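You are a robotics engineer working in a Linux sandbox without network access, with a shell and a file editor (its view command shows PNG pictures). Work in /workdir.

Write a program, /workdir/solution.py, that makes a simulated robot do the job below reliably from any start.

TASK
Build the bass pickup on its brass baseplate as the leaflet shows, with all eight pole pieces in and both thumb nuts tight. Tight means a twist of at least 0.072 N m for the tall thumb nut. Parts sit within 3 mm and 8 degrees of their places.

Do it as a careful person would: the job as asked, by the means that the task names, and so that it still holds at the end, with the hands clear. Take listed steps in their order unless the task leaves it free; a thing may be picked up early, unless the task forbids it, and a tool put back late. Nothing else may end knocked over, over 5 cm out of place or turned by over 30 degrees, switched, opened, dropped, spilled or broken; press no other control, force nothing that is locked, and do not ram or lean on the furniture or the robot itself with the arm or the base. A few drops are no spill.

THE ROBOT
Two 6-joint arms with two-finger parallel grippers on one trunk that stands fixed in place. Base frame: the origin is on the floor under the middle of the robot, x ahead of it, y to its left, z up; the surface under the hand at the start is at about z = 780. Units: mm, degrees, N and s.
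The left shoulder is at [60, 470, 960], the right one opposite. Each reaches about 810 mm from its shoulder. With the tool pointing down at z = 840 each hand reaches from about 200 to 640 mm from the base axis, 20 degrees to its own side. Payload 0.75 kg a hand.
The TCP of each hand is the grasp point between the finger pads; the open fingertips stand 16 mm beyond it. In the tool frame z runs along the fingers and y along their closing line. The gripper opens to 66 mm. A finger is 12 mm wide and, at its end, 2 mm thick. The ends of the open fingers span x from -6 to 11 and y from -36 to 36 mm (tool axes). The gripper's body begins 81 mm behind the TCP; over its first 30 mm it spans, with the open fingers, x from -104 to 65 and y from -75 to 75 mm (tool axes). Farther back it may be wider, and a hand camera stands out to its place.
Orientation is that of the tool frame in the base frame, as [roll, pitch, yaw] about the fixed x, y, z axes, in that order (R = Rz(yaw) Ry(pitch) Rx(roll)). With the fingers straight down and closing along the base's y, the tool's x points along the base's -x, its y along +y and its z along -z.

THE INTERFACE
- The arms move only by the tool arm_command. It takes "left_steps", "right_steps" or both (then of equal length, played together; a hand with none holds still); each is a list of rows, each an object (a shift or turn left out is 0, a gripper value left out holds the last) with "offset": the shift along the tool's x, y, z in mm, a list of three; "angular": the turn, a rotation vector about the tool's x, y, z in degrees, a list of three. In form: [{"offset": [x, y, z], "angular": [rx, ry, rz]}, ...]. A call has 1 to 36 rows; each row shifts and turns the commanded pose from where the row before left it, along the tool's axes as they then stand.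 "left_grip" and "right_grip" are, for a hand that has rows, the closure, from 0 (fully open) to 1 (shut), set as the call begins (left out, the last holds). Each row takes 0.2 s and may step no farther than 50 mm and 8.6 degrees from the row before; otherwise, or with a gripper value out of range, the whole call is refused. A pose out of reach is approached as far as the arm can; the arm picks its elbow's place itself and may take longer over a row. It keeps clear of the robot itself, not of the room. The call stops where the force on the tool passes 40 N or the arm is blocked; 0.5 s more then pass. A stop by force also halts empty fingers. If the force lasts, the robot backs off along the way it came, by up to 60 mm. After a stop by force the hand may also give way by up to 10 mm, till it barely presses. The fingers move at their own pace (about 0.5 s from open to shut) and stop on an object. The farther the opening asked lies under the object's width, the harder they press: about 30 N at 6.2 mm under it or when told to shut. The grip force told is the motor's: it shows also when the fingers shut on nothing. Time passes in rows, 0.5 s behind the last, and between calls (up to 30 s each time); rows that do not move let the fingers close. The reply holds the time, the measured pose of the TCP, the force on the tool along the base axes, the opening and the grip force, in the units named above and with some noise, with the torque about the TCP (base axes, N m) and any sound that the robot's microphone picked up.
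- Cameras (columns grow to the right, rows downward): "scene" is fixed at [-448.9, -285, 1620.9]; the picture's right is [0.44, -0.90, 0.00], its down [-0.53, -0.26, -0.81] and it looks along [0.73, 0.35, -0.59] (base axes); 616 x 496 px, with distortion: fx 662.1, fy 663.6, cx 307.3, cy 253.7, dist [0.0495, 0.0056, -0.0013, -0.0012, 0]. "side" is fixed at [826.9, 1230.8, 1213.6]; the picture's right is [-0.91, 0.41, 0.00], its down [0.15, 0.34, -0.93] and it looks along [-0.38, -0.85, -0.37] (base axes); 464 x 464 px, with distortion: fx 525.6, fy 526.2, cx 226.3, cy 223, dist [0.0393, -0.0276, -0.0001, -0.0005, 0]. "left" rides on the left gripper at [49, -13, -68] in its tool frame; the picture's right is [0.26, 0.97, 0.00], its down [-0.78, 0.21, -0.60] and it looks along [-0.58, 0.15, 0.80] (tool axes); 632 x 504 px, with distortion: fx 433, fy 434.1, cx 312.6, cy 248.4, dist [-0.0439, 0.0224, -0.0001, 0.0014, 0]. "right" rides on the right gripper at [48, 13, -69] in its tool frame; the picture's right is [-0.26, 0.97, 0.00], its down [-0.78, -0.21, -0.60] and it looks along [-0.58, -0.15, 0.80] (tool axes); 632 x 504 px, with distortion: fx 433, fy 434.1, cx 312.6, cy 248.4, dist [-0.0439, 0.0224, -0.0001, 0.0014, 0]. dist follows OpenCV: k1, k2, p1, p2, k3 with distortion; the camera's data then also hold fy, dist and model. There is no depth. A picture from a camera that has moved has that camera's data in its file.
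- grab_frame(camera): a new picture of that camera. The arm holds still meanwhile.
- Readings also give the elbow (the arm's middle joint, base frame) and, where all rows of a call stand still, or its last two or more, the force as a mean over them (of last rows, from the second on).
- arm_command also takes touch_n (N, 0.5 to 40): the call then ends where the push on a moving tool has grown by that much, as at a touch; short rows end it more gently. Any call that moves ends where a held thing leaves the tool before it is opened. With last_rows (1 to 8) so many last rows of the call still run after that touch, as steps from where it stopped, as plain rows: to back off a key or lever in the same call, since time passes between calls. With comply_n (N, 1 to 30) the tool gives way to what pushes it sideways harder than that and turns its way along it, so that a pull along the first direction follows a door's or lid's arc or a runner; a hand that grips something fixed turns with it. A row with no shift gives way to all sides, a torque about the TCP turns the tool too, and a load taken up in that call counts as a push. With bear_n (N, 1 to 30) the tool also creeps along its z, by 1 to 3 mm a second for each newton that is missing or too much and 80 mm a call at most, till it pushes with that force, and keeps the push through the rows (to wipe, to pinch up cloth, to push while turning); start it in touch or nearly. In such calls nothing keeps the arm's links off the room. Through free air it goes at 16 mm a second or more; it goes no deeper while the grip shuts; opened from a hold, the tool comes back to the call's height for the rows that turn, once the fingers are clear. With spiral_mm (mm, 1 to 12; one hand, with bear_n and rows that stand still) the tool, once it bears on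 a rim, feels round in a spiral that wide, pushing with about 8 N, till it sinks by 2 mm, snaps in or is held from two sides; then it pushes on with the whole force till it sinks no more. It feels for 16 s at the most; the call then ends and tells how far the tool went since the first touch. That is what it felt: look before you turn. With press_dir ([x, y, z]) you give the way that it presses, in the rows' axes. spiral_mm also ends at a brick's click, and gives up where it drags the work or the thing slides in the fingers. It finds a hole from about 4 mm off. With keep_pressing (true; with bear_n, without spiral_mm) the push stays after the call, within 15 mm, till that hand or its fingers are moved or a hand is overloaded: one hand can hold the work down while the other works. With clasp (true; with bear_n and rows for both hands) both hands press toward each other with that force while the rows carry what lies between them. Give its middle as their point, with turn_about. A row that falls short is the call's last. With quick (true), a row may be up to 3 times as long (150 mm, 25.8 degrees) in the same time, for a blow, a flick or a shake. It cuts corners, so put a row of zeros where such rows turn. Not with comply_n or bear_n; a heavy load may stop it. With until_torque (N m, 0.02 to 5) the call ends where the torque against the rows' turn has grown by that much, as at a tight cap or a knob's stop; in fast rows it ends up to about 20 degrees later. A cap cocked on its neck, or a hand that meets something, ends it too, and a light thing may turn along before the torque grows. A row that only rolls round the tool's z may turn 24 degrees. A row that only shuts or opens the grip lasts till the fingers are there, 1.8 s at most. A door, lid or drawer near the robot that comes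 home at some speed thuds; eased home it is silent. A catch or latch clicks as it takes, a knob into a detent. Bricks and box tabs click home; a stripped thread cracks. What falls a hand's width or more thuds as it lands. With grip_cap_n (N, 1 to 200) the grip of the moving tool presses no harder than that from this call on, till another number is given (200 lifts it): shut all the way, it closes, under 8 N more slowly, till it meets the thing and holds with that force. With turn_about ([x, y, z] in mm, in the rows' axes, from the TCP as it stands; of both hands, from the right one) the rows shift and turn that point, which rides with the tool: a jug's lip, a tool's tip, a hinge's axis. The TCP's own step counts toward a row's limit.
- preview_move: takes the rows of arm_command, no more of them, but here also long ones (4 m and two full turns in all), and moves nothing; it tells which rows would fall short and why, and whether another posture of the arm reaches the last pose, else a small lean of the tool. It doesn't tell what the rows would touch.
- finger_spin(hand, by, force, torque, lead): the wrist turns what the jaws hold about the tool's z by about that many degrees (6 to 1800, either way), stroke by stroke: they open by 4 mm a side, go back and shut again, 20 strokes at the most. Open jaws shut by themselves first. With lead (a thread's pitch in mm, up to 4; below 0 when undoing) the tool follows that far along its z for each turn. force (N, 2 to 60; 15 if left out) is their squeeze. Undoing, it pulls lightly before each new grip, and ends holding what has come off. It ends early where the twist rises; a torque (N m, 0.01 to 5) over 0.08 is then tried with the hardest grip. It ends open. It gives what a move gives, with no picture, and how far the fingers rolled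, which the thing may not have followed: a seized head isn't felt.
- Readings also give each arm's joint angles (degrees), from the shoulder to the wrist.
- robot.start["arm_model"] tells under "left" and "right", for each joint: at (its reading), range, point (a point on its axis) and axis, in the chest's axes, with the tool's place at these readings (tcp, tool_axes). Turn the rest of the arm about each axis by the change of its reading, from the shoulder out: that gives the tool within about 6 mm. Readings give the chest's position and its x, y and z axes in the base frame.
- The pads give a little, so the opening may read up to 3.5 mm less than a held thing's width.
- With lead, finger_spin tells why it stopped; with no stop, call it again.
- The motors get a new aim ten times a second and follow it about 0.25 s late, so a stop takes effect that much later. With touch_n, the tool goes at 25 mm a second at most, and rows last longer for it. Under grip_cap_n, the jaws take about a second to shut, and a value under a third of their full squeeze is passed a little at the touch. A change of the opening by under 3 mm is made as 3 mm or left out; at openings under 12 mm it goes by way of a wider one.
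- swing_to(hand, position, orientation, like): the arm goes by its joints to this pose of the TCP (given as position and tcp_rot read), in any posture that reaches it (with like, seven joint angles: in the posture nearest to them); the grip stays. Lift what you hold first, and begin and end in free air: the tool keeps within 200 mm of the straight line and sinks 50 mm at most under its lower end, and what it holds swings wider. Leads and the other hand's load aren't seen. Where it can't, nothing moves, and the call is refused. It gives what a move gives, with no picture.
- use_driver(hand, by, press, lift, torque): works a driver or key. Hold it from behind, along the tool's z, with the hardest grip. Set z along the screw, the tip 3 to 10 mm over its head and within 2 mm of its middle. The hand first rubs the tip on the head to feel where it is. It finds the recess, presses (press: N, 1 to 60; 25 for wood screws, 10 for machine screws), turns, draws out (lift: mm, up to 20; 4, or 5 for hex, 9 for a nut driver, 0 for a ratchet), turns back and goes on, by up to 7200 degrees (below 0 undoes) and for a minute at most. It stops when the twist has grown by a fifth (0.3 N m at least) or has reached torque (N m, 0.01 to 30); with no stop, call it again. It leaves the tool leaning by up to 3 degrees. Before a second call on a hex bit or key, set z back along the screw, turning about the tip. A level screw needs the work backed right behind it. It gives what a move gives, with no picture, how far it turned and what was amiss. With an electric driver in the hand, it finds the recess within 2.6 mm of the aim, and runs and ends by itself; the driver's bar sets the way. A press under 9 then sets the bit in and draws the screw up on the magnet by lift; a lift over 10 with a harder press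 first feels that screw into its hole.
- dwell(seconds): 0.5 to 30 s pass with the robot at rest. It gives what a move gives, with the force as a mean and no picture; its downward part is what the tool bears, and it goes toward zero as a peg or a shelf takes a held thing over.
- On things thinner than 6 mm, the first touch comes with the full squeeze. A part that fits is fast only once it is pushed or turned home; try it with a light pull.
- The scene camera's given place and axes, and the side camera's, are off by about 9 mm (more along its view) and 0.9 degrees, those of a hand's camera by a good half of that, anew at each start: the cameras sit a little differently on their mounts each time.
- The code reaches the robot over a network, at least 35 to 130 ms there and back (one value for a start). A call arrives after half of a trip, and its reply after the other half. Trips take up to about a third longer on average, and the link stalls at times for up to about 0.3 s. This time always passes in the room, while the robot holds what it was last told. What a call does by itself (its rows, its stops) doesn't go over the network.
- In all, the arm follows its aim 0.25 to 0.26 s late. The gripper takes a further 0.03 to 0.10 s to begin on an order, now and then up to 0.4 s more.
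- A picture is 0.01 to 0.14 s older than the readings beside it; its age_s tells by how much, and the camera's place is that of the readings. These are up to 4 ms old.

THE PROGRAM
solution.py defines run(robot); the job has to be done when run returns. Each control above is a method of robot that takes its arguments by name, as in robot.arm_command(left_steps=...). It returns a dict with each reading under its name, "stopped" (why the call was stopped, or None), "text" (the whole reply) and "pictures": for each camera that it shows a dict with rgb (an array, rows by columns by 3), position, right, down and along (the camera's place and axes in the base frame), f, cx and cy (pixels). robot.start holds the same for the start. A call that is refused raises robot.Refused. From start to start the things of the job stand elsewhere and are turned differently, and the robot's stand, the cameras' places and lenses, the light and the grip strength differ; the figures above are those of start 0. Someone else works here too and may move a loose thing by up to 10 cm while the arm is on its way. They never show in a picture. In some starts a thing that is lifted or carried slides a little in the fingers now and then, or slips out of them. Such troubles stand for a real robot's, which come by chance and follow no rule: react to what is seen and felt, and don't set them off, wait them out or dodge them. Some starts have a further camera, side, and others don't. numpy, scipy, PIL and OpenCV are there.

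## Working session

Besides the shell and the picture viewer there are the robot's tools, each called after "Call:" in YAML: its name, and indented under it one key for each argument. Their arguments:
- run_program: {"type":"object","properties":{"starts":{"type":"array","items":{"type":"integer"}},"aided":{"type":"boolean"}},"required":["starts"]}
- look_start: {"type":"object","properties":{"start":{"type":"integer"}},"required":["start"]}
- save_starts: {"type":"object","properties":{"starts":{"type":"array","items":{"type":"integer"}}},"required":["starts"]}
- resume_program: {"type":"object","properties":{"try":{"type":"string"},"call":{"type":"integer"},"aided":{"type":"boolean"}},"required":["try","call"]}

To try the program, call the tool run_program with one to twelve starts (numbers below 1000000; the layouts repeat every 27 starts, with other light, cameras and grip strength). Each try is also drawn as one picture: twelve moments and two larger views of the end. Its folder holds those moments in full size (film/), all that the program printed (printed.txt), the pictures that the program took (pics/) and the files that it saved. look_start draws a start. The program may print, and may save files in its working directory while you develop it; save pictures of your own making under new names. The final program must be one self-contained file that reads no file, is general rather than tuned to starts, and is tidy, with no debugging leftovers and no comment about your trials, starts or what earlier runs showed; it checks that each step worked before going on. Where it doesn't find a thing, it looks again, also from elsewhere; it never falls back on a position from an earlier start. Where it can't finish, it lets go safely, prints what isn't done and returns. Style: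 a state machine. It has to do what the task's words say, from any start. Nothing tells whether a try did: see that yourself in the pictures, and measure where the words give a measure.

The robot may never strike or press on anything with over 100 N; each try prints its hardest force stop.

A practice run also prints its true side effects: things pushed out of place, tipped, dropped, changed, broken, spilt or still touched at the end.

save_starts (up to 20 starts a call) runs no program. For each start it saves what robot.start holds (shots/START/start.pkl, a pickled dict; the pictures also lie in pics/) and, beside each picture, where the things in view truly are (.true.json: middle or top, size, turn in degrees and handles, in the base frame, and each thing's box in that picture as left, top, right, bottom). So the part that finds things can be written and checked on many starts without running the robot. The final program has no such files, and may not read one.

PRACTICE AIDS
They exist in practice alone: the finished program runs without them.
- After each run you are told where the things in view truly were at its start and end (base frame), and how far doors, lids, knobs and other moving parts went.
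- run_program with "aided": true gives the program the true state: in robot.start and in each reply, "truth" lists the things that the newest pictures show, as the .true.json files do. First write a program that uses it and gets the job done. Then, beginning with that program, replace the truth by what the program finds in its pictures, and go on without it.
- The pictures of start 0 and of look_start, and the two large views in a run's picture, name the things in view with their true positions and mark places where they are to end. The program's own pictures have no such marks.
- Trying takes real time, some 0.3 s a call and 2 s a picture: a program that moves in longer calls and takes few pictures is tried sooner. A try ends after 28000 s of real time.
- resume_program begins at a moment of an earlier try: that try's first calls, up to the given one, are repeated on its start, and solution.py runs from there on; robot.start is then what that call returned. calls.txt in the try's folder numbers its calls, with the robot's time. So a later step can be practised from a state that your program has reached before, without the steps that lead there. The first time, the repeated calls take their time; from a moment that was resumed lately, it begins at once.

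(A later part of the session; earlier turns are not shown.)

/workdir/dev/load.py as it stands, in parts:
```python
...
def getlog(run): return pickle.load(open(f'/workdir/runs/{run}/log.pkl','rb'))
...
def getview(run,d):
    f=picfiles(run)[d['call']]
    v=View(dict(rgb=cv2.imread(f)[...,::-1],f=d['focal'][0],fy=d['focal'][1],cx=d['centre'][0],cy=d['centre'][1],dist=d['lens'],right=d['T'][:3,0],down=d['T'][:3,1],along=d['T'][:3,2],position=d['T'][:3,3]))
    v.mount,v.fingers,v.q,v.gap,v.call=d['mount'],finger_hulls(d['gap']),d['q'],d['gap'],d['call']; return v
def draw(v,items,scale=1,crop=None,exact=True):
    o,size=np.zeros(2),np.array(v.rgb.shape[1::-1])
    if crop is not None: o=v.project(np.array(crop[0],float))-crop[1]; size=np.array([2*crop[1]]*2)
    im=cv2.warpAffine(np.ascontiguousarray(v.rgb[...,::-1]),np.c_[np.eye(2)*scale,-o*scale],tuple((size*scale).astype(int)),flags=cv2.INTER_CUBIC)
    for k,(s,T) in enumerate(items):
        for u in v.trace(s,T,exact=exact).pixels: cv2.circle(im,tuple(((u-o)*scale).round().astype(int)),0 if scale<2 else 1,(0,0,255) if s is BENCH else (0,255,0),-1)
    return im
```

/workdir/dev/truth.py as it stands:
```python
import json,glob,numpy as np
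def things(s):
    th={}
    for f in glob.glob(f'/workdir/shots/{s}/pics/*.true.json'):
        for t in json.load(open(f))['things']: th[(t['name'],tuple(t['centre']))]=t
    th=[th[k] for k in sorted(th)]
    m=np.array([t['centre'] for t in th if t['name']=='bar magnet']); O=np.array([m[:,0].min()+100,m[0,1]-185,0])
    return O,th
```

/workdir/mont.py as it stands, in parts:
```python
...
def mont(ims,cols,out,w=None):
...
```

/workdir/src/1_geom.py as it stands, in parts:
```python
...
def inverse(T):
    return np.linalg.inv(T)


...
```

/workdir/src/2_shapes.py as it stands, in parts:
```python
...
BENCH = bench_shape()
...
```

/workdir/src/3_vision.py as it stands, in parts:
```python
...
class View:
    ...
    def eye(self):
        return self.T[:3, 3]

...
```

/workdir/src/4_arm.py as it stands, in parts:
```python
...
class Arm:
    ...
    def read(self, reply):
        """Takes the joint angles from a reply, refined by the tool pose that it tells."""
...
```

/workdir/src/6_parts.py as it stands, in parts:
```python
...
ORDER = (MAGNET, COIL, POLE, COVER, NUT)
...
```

```bash
cd /workdir; for s in 12 19 14 11 10; do echo $s; grep ' R ' runs/012_start$s/log.txt | cut -d' ' -f4-; done
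```

```text
12
400 -0.57  0.68 -1.7|-0.03 -0.14 -0.1| 0.88 -0.66  0.5|-0.49 -0.15 -0.9|-0.68  0.94 -2.8|-0.57  2.03 -3.4|-0.78  1.26 -1.1| [1.25 0.41 0.22]
450 -0.48 -0.47 -1.2| 0.26  0.02  0.0|-0.11  0.11 -0.3|-0.09  0.93 -1.4|-0.20 -1.26  0.4|-0.16 -0.99 -1.3|-0.24 -0.43 -1.8| [0.74 0.27 0.1 ]
480 -1.01  0.43 -0.3| 0.39 -0.30  0.0|-0.10  0.10 -0.5|-0.00 -0.12 -1.0|-0.28 -0.01 -1.4|-0.23  1.04 -3.5|-0.30  1.29 -3.5| [ 1.13  0.39 -0.04]
510 -0.33  0.54 -0.9| 0.27 -0.80  0.3|-0.06 -0.06 -1.3| 0.35 -0.76  1.1| 0.31 -0.62 -1.4|-1.06  0.50 -1.9|-1.10  1.10 -3.4| [0.62 0.16 0.09]
540 -0.09  0.36 -0.3|-0.29 -1.11 -0.1| 0.62  0.68 -3.4|-0.40  0.14 -1.3|-1.00  0.31 -1.9|-1.16 -0.20 -1.2|-1.23  0.34 -2.8| [ 1.06  0.38 -0.09]
570 -0.56 -0.35 -0.0|-0.08 -0.24 -0.7|-0.35 -0.31 -0.5|-0.30  0.17 -0.8|-0.42  0.02 -1.0|-0.24  0.73 -2.4|-0.40  0.97 -1.3| [0.71 0.31 0.19]
600 -1.44 -0.23 -0.5| 0.49 -0.05  0.3|-0.10  0.25 -0.4| 0.20 -0.06 -0.4|-0.45  0.80 -2.6|-0.46 -0.04  0.5|-0.51 -0.43 -0.2| [ 0.33  0.14 -0.03]
610 -1.66  0.25 -0.2| 0.11  0.10 -0.7| 0.66 -0.87 -0.4| 1.07  0.83 -3.5|-0.19  0.19 -1.4|-0.18  0.04 -1.6|-1.33 -0.36 -1.0| [0.82 0.48 0.  ]
500 -0.71  0.36 -0.1|-0.11  0.63 -0.4|-0.52 -0.40  0.7| 0.04 -0.77 -0.1| 0.36 -0.06 -0.2| 0.20  0.83 -0.2| 0.33  0.75  0.1| [0.12 0.07 0.08]
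430 -1.37 -0.07 -0.2| 0.92  0.53 -0.5| 0.10 -0.07 -0.3|-0.21 -1.08 -0.2| 0.04  0.81 -3.1|-0.12  1.35 -3.5|-0.00  1.80 -3.2| [ 1.24  0.48 -0.09]
19
400 -0.58  0.36 -2.0| 0.01 -0.10  0.4|-0.23 -0.41  0.0| 0.22 -0.62 -0.8| 0.36  1.02 -2.9| 0.30  1.22 -2.6| 0.21  2.14 -1.5| [ 1.17  0.45 -0.07]
450 -0.87 -0.58  0.3| 0.65  0.19 -0.7|-0.56  0.07 -0.1|-0.16 -0.20 -0.8|-0.04 -0.10 -1.4|-0.05  0.04 -1.9|-0.01  1.00 -3.0| [0.7  0.42 0.18]
480 -0.28  0.21  0.0| 0.08 -0.22 -0.0|-0.45 -0.18 -0.5| 0.15 -0.56 -1.0| 0.05  0.32 -2.4| 0.04  0.87 -2.7| 0.03  1.25 -3.3| [1.06 0.28 0.09]
510 -0.78 -0.49 -0.3| 0.37 -0.18  0.2|-0.29  0.10 -0.8| 0.02 -0.29 -0.1| 0.24  0.08 -0.8| 0.04  0.47 -2.1| 0.11  0.02 -1.6| [ 0.4  -0.07  0.06]
540  0.03  0.56 -0.2|-0.30 -0.96  0.5| 0.68  0.37 -1.5|-0.47 -0.62 -0.6|-0.40  0.35 -2.5|-0.61  1.26 -3.6|-0.75  1.55 -3.6| [1.21 0.31 0.02]
570  0.08 -0.06 -0.5|-0.32  0.04 -1.0| 0.25 -0.56  0.4|-0.26  0.56 -1.2|-0.54 -0.65  1.5|-0.75 -1.20  0.6|-0.77 -0.65 -2.7| [ 0.05 -0.04  0.16]
600 -0.05 -0.18 -0.3| 0.16  0.46 -0.5|-0.68 -0.54 -0.2|-0.34 -0.50  0.3|-0.18  0.29 -2.7|-0.19 -0.22 -0.4|-0.31  0.24 -2.1| [0.34 0.38 0.12]
610  0.47  0.30 -0.0|-0.89 -0.59 -1.0| 0.10 -0.37 -0.2|-0.09  0.21 -1.6| 0.00  1.04 -3.5|-0.02  0.31 -0.9|-0.42  1.14 -3.7| [1.04 0.57 0.08]
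500 -0.31  0.26 -0.1| 0.50 -0.13  0.9|-0.33  0.04 -0.4|-0.48 -0.26 -0.2|-0.34 -0.05 -0.1|-0.58  0.23 -0.4|-0.45 -0.11  0.1| [ 0.1  -0.03  0.22]
430 -0.00 -0.39 -2.2|-0.52  0.47 -1.3| 0.39  0.21 -0.4|-0.39 -0.74 -0.7| 0.06  1.02 -2.2| 0.01  2.01 -2.6| 0.13  1.30 -0.1| [1.12 0.45 0.24]
14
400 -1.17  0.07 -0.7|-1.09 -0.67  0.0|-0.46  0.20  0.3|-0.09  0.06 -0.4| 0.27  0.14 -0.1| 0.51  0.11 -0.3| 0.64 -0.32  0.6| [ 0.17 -0.05  0.12]
450 -0.34  0.15 -0.8|-0.37  0.03 -0.4|-0.21 -0.03  1.1|-0.40  0.00 -0.0|-0.40 -0.03 -0.1|-0.25 -0.77  0.2|-0.36 -0.34 -0.3| [0.15 0.11 0.16]
480  0.50 -0.14 -0.4| 0.73 -0.08 -0.3| 0.67  0.44  0.6| 0.63 -0.69  0.4|-0.37 -0.45  0.0|-0.27  0.07 -1.3|-0.12  0.82 -0.3| [-0.17 -0.02  0.34]
510 -1.27 -0.36  0.2|-1.19 -0.27 -1.0|-1.22 -0.33  0.6| 0.46 -0.67  0.9| 0.67 -0.04  0.0| 0.69  1.29 -0.7| 0.67  1.41 -0.5| [ 0.07 -0.15 -0.15]
540 -0.33  0.04 -0.9|-0.30 -0.32  0.1|-0.44  0.55  0.4|-0.30 -0.35 -0.1|-0.34 -0.74  0.4|-0.16 -0.32  0.4|-0.22  0.37 -0.8| [-0.06 -0.15  0.05]
570  1.25 -0.40  0.1| 1.15  0.15  0.5| 1.10  0.30 -0.8|-0.56 -0.37  1.6|-0.54 -0.50  0.6|-0.56 -0.13 -1.2|-0.62 -0.48  0.3| [-0.03  0.02  0.33]
600  0.23  0.05  0.4| 0.37  0.22 -0.9| 0.63 -0.19  0.6| 0.44 -0.51  0.3| 0.49  0.09 -0.5| 0.44  0.32  0.4| 0.38  0.64 -0.5| [-0.05  0.22  0.02]
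610 -0.67 -0.11  0.5|-1.04  0.27 -0.8|-1.15 -0.16 -0.0|-1.40 -0.08 -0.2|-0.56  0.57  0.0|-0.20 -0.30  0.8| 0.55  0.02 -0.8| [ 0.01  0.14 -0.24]
500  0.39  0.99 -0.3| 0.57 -0.46 -0.5| 0.57 -0.60  0.5| 0.64 -0.16  0.5| 0.69  0.33 -1.1| 0.67  0.71 -0.3| 0.75  0.16  0.2| [0.   0.02 0.29]
430 -0.62  0.26 -0.6|-0.38 -0.82 -0.2|-0.62  0.19 -0.1|-0.50  0.06  0.5|-0.56  0.72  0.4|-0.18  0.55 -0.5|-0.10  0.43 -0.5| [0.09 0.05 0.12]
11
400 -0.16 -0.41  0.2|-0.06  0.80 -0.9| 0.29 -0.09 -1.6| 0.17  0.93 -2.5|-0.05  0.95 -3.1| [ 1.    0.56 -0.  ]
450 -0.40  0.08 -1.0|-0.42  0.34  0.0|-0.64 -0.08 -0.3|-0.69  0.00 -1.8|-0.61  0.37 -2.9| [0.57 0.47 0.09]
480  0.34  0.66 -0.5| 0.21 -0.51  0.4|-0.41 -0.32 -1.7|-0.70 -0.37 -2.0|-0.49  0.35 -3.5| [0.81 0.03 0.13]
510 -0.14  0.78 -1.8|-0.12 -0.56 -0.2|-0.56 -1.15 -0.6|-0.37 -0.21 -2.0|-0.46 -0.31 -1.1| [0.59 0.25 0.25]
540  0.60  1.12 -1.0|-0.53 -0.82  0.1|-0.51 -0.16 -2.2|-0.38  0.21 -2.5|-0.34  0.39 -2.7| [0.89 0.45 0.19]
570 -0.58  0.45 -2.0| 0.29 -0.43  0.6| 0.01 -0.70  0.1|-0.12 -0.55 -0.5| 0.18 -0.04 -2.8| [0.25 0.09 0.07]
600  0.13  0.12 -1.5| 0.11  0.19 -0.5|-0.24 -0.63 -0.8|-0.75 -0.67 -0.0|-0.61 -0.45 -0.6| [0.42 0.32 0.17]
610  0.90  0.13 -0.6|-0.93  0.04 -1.5|-0.11 -0.33 -0.4|-0.33 -1.14  0.4|-0.27 -0.56 -2.0| [0.23 0.13 0.12]
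500 -0.03  0.97 -0.1| 0.22 -0.76  1.5|-0.22 -0.30 -1.8|-0.22  0.55 -0.0|-0.05  0.40 -0.2| [0.18 0.07 0.22]
430  1.20 -0.42 -0.5|-1.07  1.64 -2.7|-0.63  0.23 -1.7|-0.51  0.12 -1.4|-0.42  0.34 -2.8| [1.02 0.52 0.21]
10
400  0.04  0.43 -2.5| 1.39 -1.50  1.2|-0.96 -0.61 -0.6|-0.55  0.84 -1.8|-0.10 -0.22  0.0| 0.05  0.26 -1.4| 0.34  0.78 -2.2| 0.21  1.13 -1.4| 0.13  0.72  0.2| 0.25  0.94 -0.8| [ 1.1   0.24 -0.05]
450 -0.14 -0.74  0.1| 0.04  0.79  0.1|-0.13 -0.48  0.7| 0.44  0.21 -0.7|-0.91 -0.29 -0.6|-0.71  0.20 -1.5|-0.72 -0.02 -1.0|-0.52  0.50 -1.3|-0.60  0.89 -2.0|-0.73  0.36 -1.9| [ 1.01  0.15 -0.23]
480  0.58  0.63 -1.7|-0.91 -0.72  0.9|-0.12 -0.50 -0.6| 0.45  0.54 -1.8| 0.72  0.11 -0.3|-0.35  1.05 -1.3|-0.12 -1.12  0.9|-0.23 -1.15 -0.1|-0.45  0.04 -2.2|-0.49  0.73 -3.3| [0.88 0.15 0.17]
510  0.34  0.31 -1.3|-0.66 -0.73  0.4|-0.07 -0.10 -0.6| 0.39  0.91 -0.3| 0.26 -1.25  1.6| 0.08 -1.50  0.2|-0.72 -1.03 -1.8|-0.58  0.06 -3.1|-0.71  2.84 -4.7|-0.69  3.49 -3.9| [1.14 0.5  0.15]
540 -0.92  0.65 -0.5|-0.41 -0.02  0.5| 0.21 -0.39 -0.2|-0.43 -1.16  0.5|-0.09 -0.86 -1.2| 0.21  1.19 -3.1| 0.36 -0.48  0.1| 0.32 -0.08 -1.2| 0.28  0.58 -2.9| 0.18  2.25 -5.3| [1.29 0.24 0.13]
570 -0.42  0.51 -0.6| 0.35  0.18 -0.4|-0.76 -1.01 -0.7|-0.34  0.28 -2.3| 0.07 -1.13  2.4| 0.19 -0.81  0.8|-0.13 -0.08 -1.8|-0.21  0.06 -3.2|-0.30  1.12 -1.8|-0.30  2.02 -3.0| [1.03 0.45 0.15]
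600  0.29 -1.06 -0.3| 0.57  0.39  0.1|-0.50  0.42 -0.6| 0.11  0.31 -0.2|-0.10 -0.42  0.3| 0.09  0.01 -1.4| 0.04 -0.18  0.1| 0.07  0.02 -0.4| 0.09 -1.17  0.7|-0.16 -0.22 -2.8| [0.21 0.18 0.23]
610  0.91  0.19 -0.3|-0.50  0.06 -0.6| 0.15  0.02 -0.1| 0.31 -0.53  1.1|-1.37 -0.26 -0.6|-1.25  0.16 -2.1|-1.06  0.40 -2.1|-0.45  0.47 -0.6|-0.00 -0.71  0.5| 0.03 -0.42 -2.5| [ 0.67  0.27 -0.14]
500  0.62  0.82 -0.0|-0.33 -0.52  2.4|-0.33 -0.04  1.1| 0.27 -0.15 -0.1| 0.23 -1.26  0.9|-0.02 -0.73 -0.8|-0.25  0.34 -2.4|-0.49  1.21 -1.3|-0.68  1.05 -0.8|-0.63  1.73  0.7| [0.1  0.04 0.08]
430  0.15  0.14 -2.5|-1.09  0.24 -0.2|-0.26 -0.43  0.0| 0.31 -0.11 -0.9| 0.66 -0.74 -0.3|-0.07  0.08 -1.7| 0.06  0.74 -1.5| 0.01  0.85 -1.5|-0.12  0.91 -2.2|-0.07  0.27 -0.1| [1.33 0.55 0.23]
```

```bash
cd /workdir
cat > dev/h1.py <<'EOF'
exec(open('dev/load.py').read())
KIND={k.name:k for k in ORDER}
run=sys.argv[1]; ims=[]
V={e[1]:e[2] for e in getlog(run) if e[0]=='view'}; H={e[1]:e for e in getlog(run) if e[0] in('held','seen')}
for c in map(int,sys.argv[2:]):
    v=getview(run,V[c]); items=[(BENCH,np.eye(4))]
    if c in H: e=H[c]; items.append((KIND[e[2]].shape,v.T@inverse(v.mount)@e[4] if e[0]=='held' else e[4]))
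    ims.append(draw(v,items,1))
mont(ims,3,'v/a.png',632)
EOF
cat mont.py | head -20; python dev/h1.py 009_start5 61 135 138 242 245 249 2>&1 | tail -3;  python dev/h1.py 009_start5 61 135 138 242 246 249
```

```text
import sys,cv2,numpy as np
def mont(ims,cols,out,w=None):
    ims=[cv2.imread(i) if isinstance(i,str) else i for i in ims]
    if w: ims=[cv2.resize(i,(w,int(i.shape[0]*w/i.shape[1])),interpolation=cv2.INTER_AREA if w<i.shape[1] else cv2.INTER_CUBIC) for i in ims]
    H=max(i.shape[0] for i in ims);W=max(i.shape[1] for i in ims)
    rows=(len(ims)+cols-1)//cols
    M=np.zeros((rows*H,cols*W,3),np.uint8)
    for k,i in enumerate(ims):
        M[k//cols*H:k//cols*H+i.shape[0],k%cols*W:k%cols*W+i.shape[1]]=i
    cv2.imwrite(out,M)
if __name__=='__main__':
    mont(sys.argv[4:],int(sys.argv[2]),sys.argv[1],int(sys.argv[3]) or None)
    v=getview(run,V[c]); items=[(BENCH,np.eye(4))]
                  ~^^^
KeyError: 245
```

View /workdir/v/a.png

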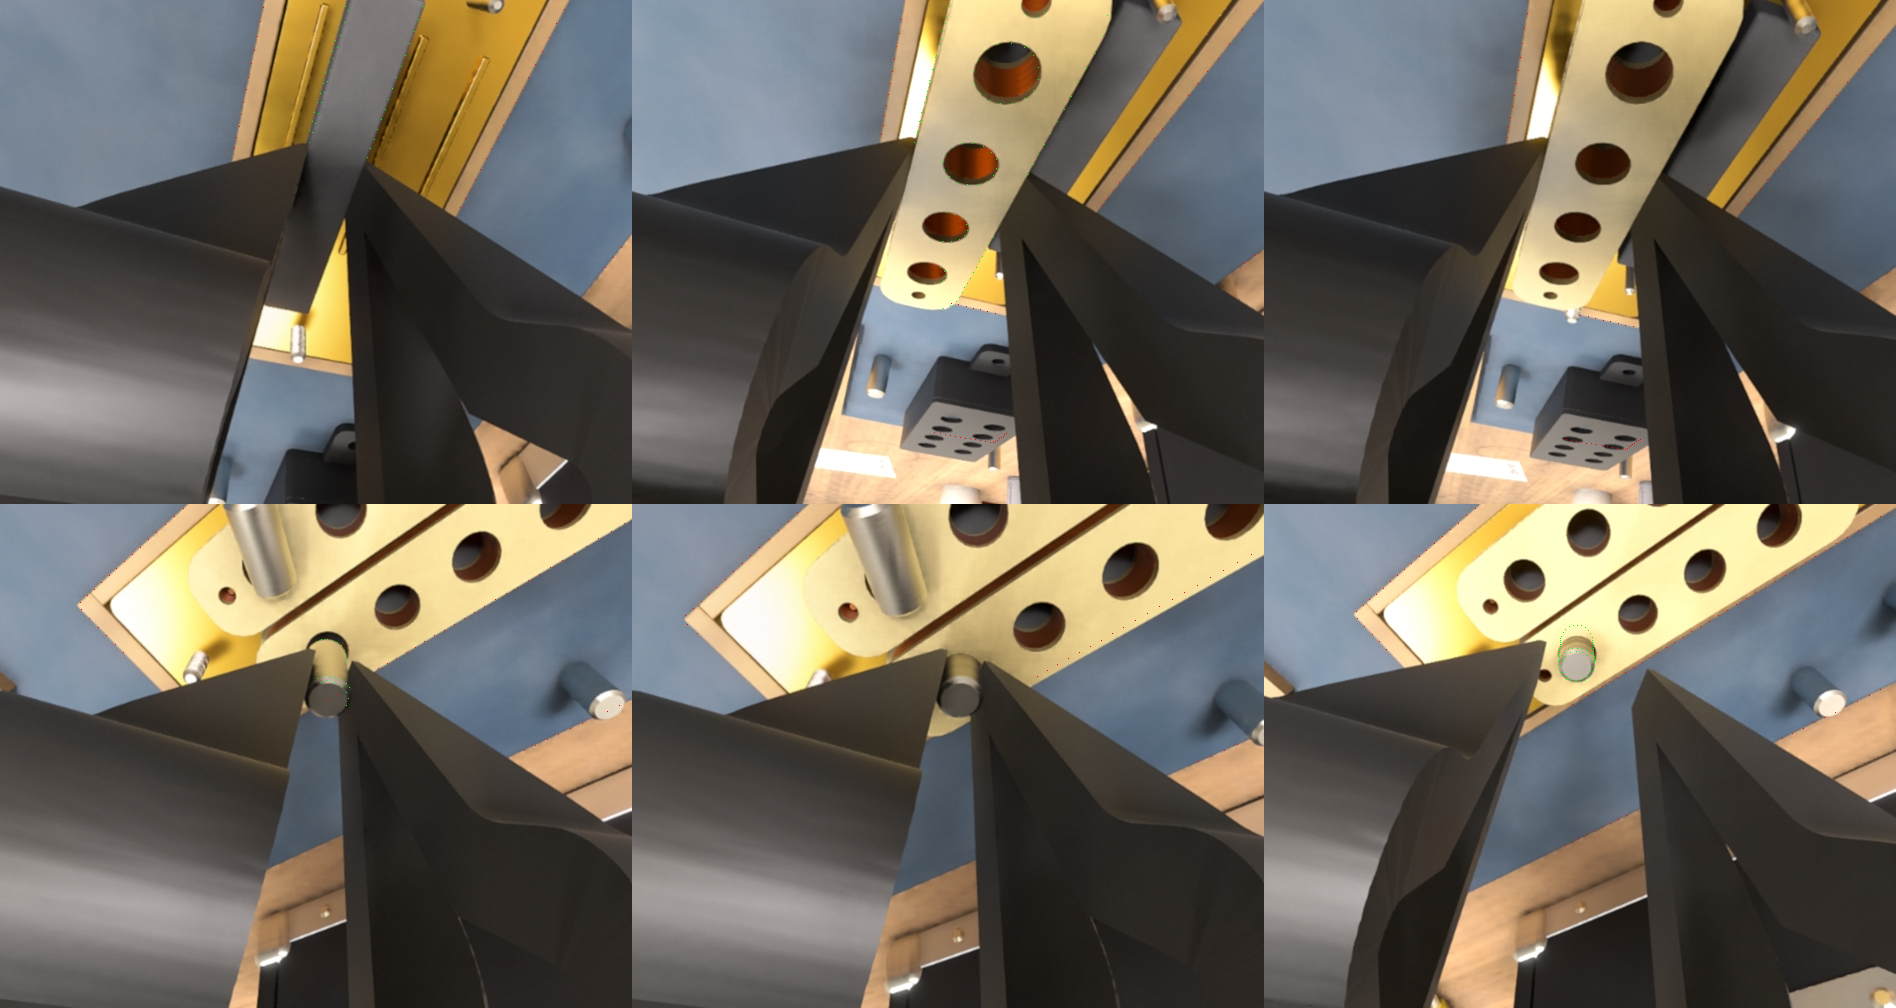

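```bash
cd /workdir; wc -l src/*.py dev/*.py; cat build.sh
```

```text
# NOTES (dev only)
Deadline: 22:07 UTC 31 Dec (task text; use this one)
    82 src/1_geom.py
   242 src/2_shapes.py
   224 src/3_vision.py
   275 src/4_arm.py
   146 src/5_room.py
   272 src/6_parts.py
   135 src/7_plan.py
   164 src/8_job.py
    11 dev/a1.py
    20 dev/a10.py
    51 dev/a11.py
    18 dev/a12.py
     9 dev/a13.py
    16 dev/a14.py
    11 dev/a2.py
    40 dev/a3.py
     8 dev/a4.py
    43 dev/a5.py
     7 dev/a6.py
    29 dev/a7.py
    13 dev/a8.py
    13 dev/a9.py
     9 dev/d1.py
    27 dev/d2.py
    12 dev/d3.py
    21 dev/d4.py
    86 dev/dbg.py
    67 dev/e1.py
    22 dev/f1.py
    28 dev/f2.py
    19 dev/f3.py
     9 dev/g1.py
    36 dev/g2.py
     8 dev/g3.py
    24 dev/g4.py
     9 dev/h1.py
    29 dev/k0.py
    25 dev/load.py
    32 dev/p1.py
    11 dev/t1.py
     8 dev/truth.py
   127 dev/v0.py
    17 dev/x1.py
    13 dev/x2.py
     5 dev/x3.py
    14 dev/x4.py
    27 dev/x5.py
  2514 total
#!/bin/bash
# build.sh final | build.sh dev/experiment.py
cd /workdir
if [ "$1" = final ]; then cat src/*.py | grep -v '#dev$' > solution.py; else cat src/*.py dev/dbg.py "$@" > solution.py; fi
python -m py_compile solution.py && wc -l solution.py
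```

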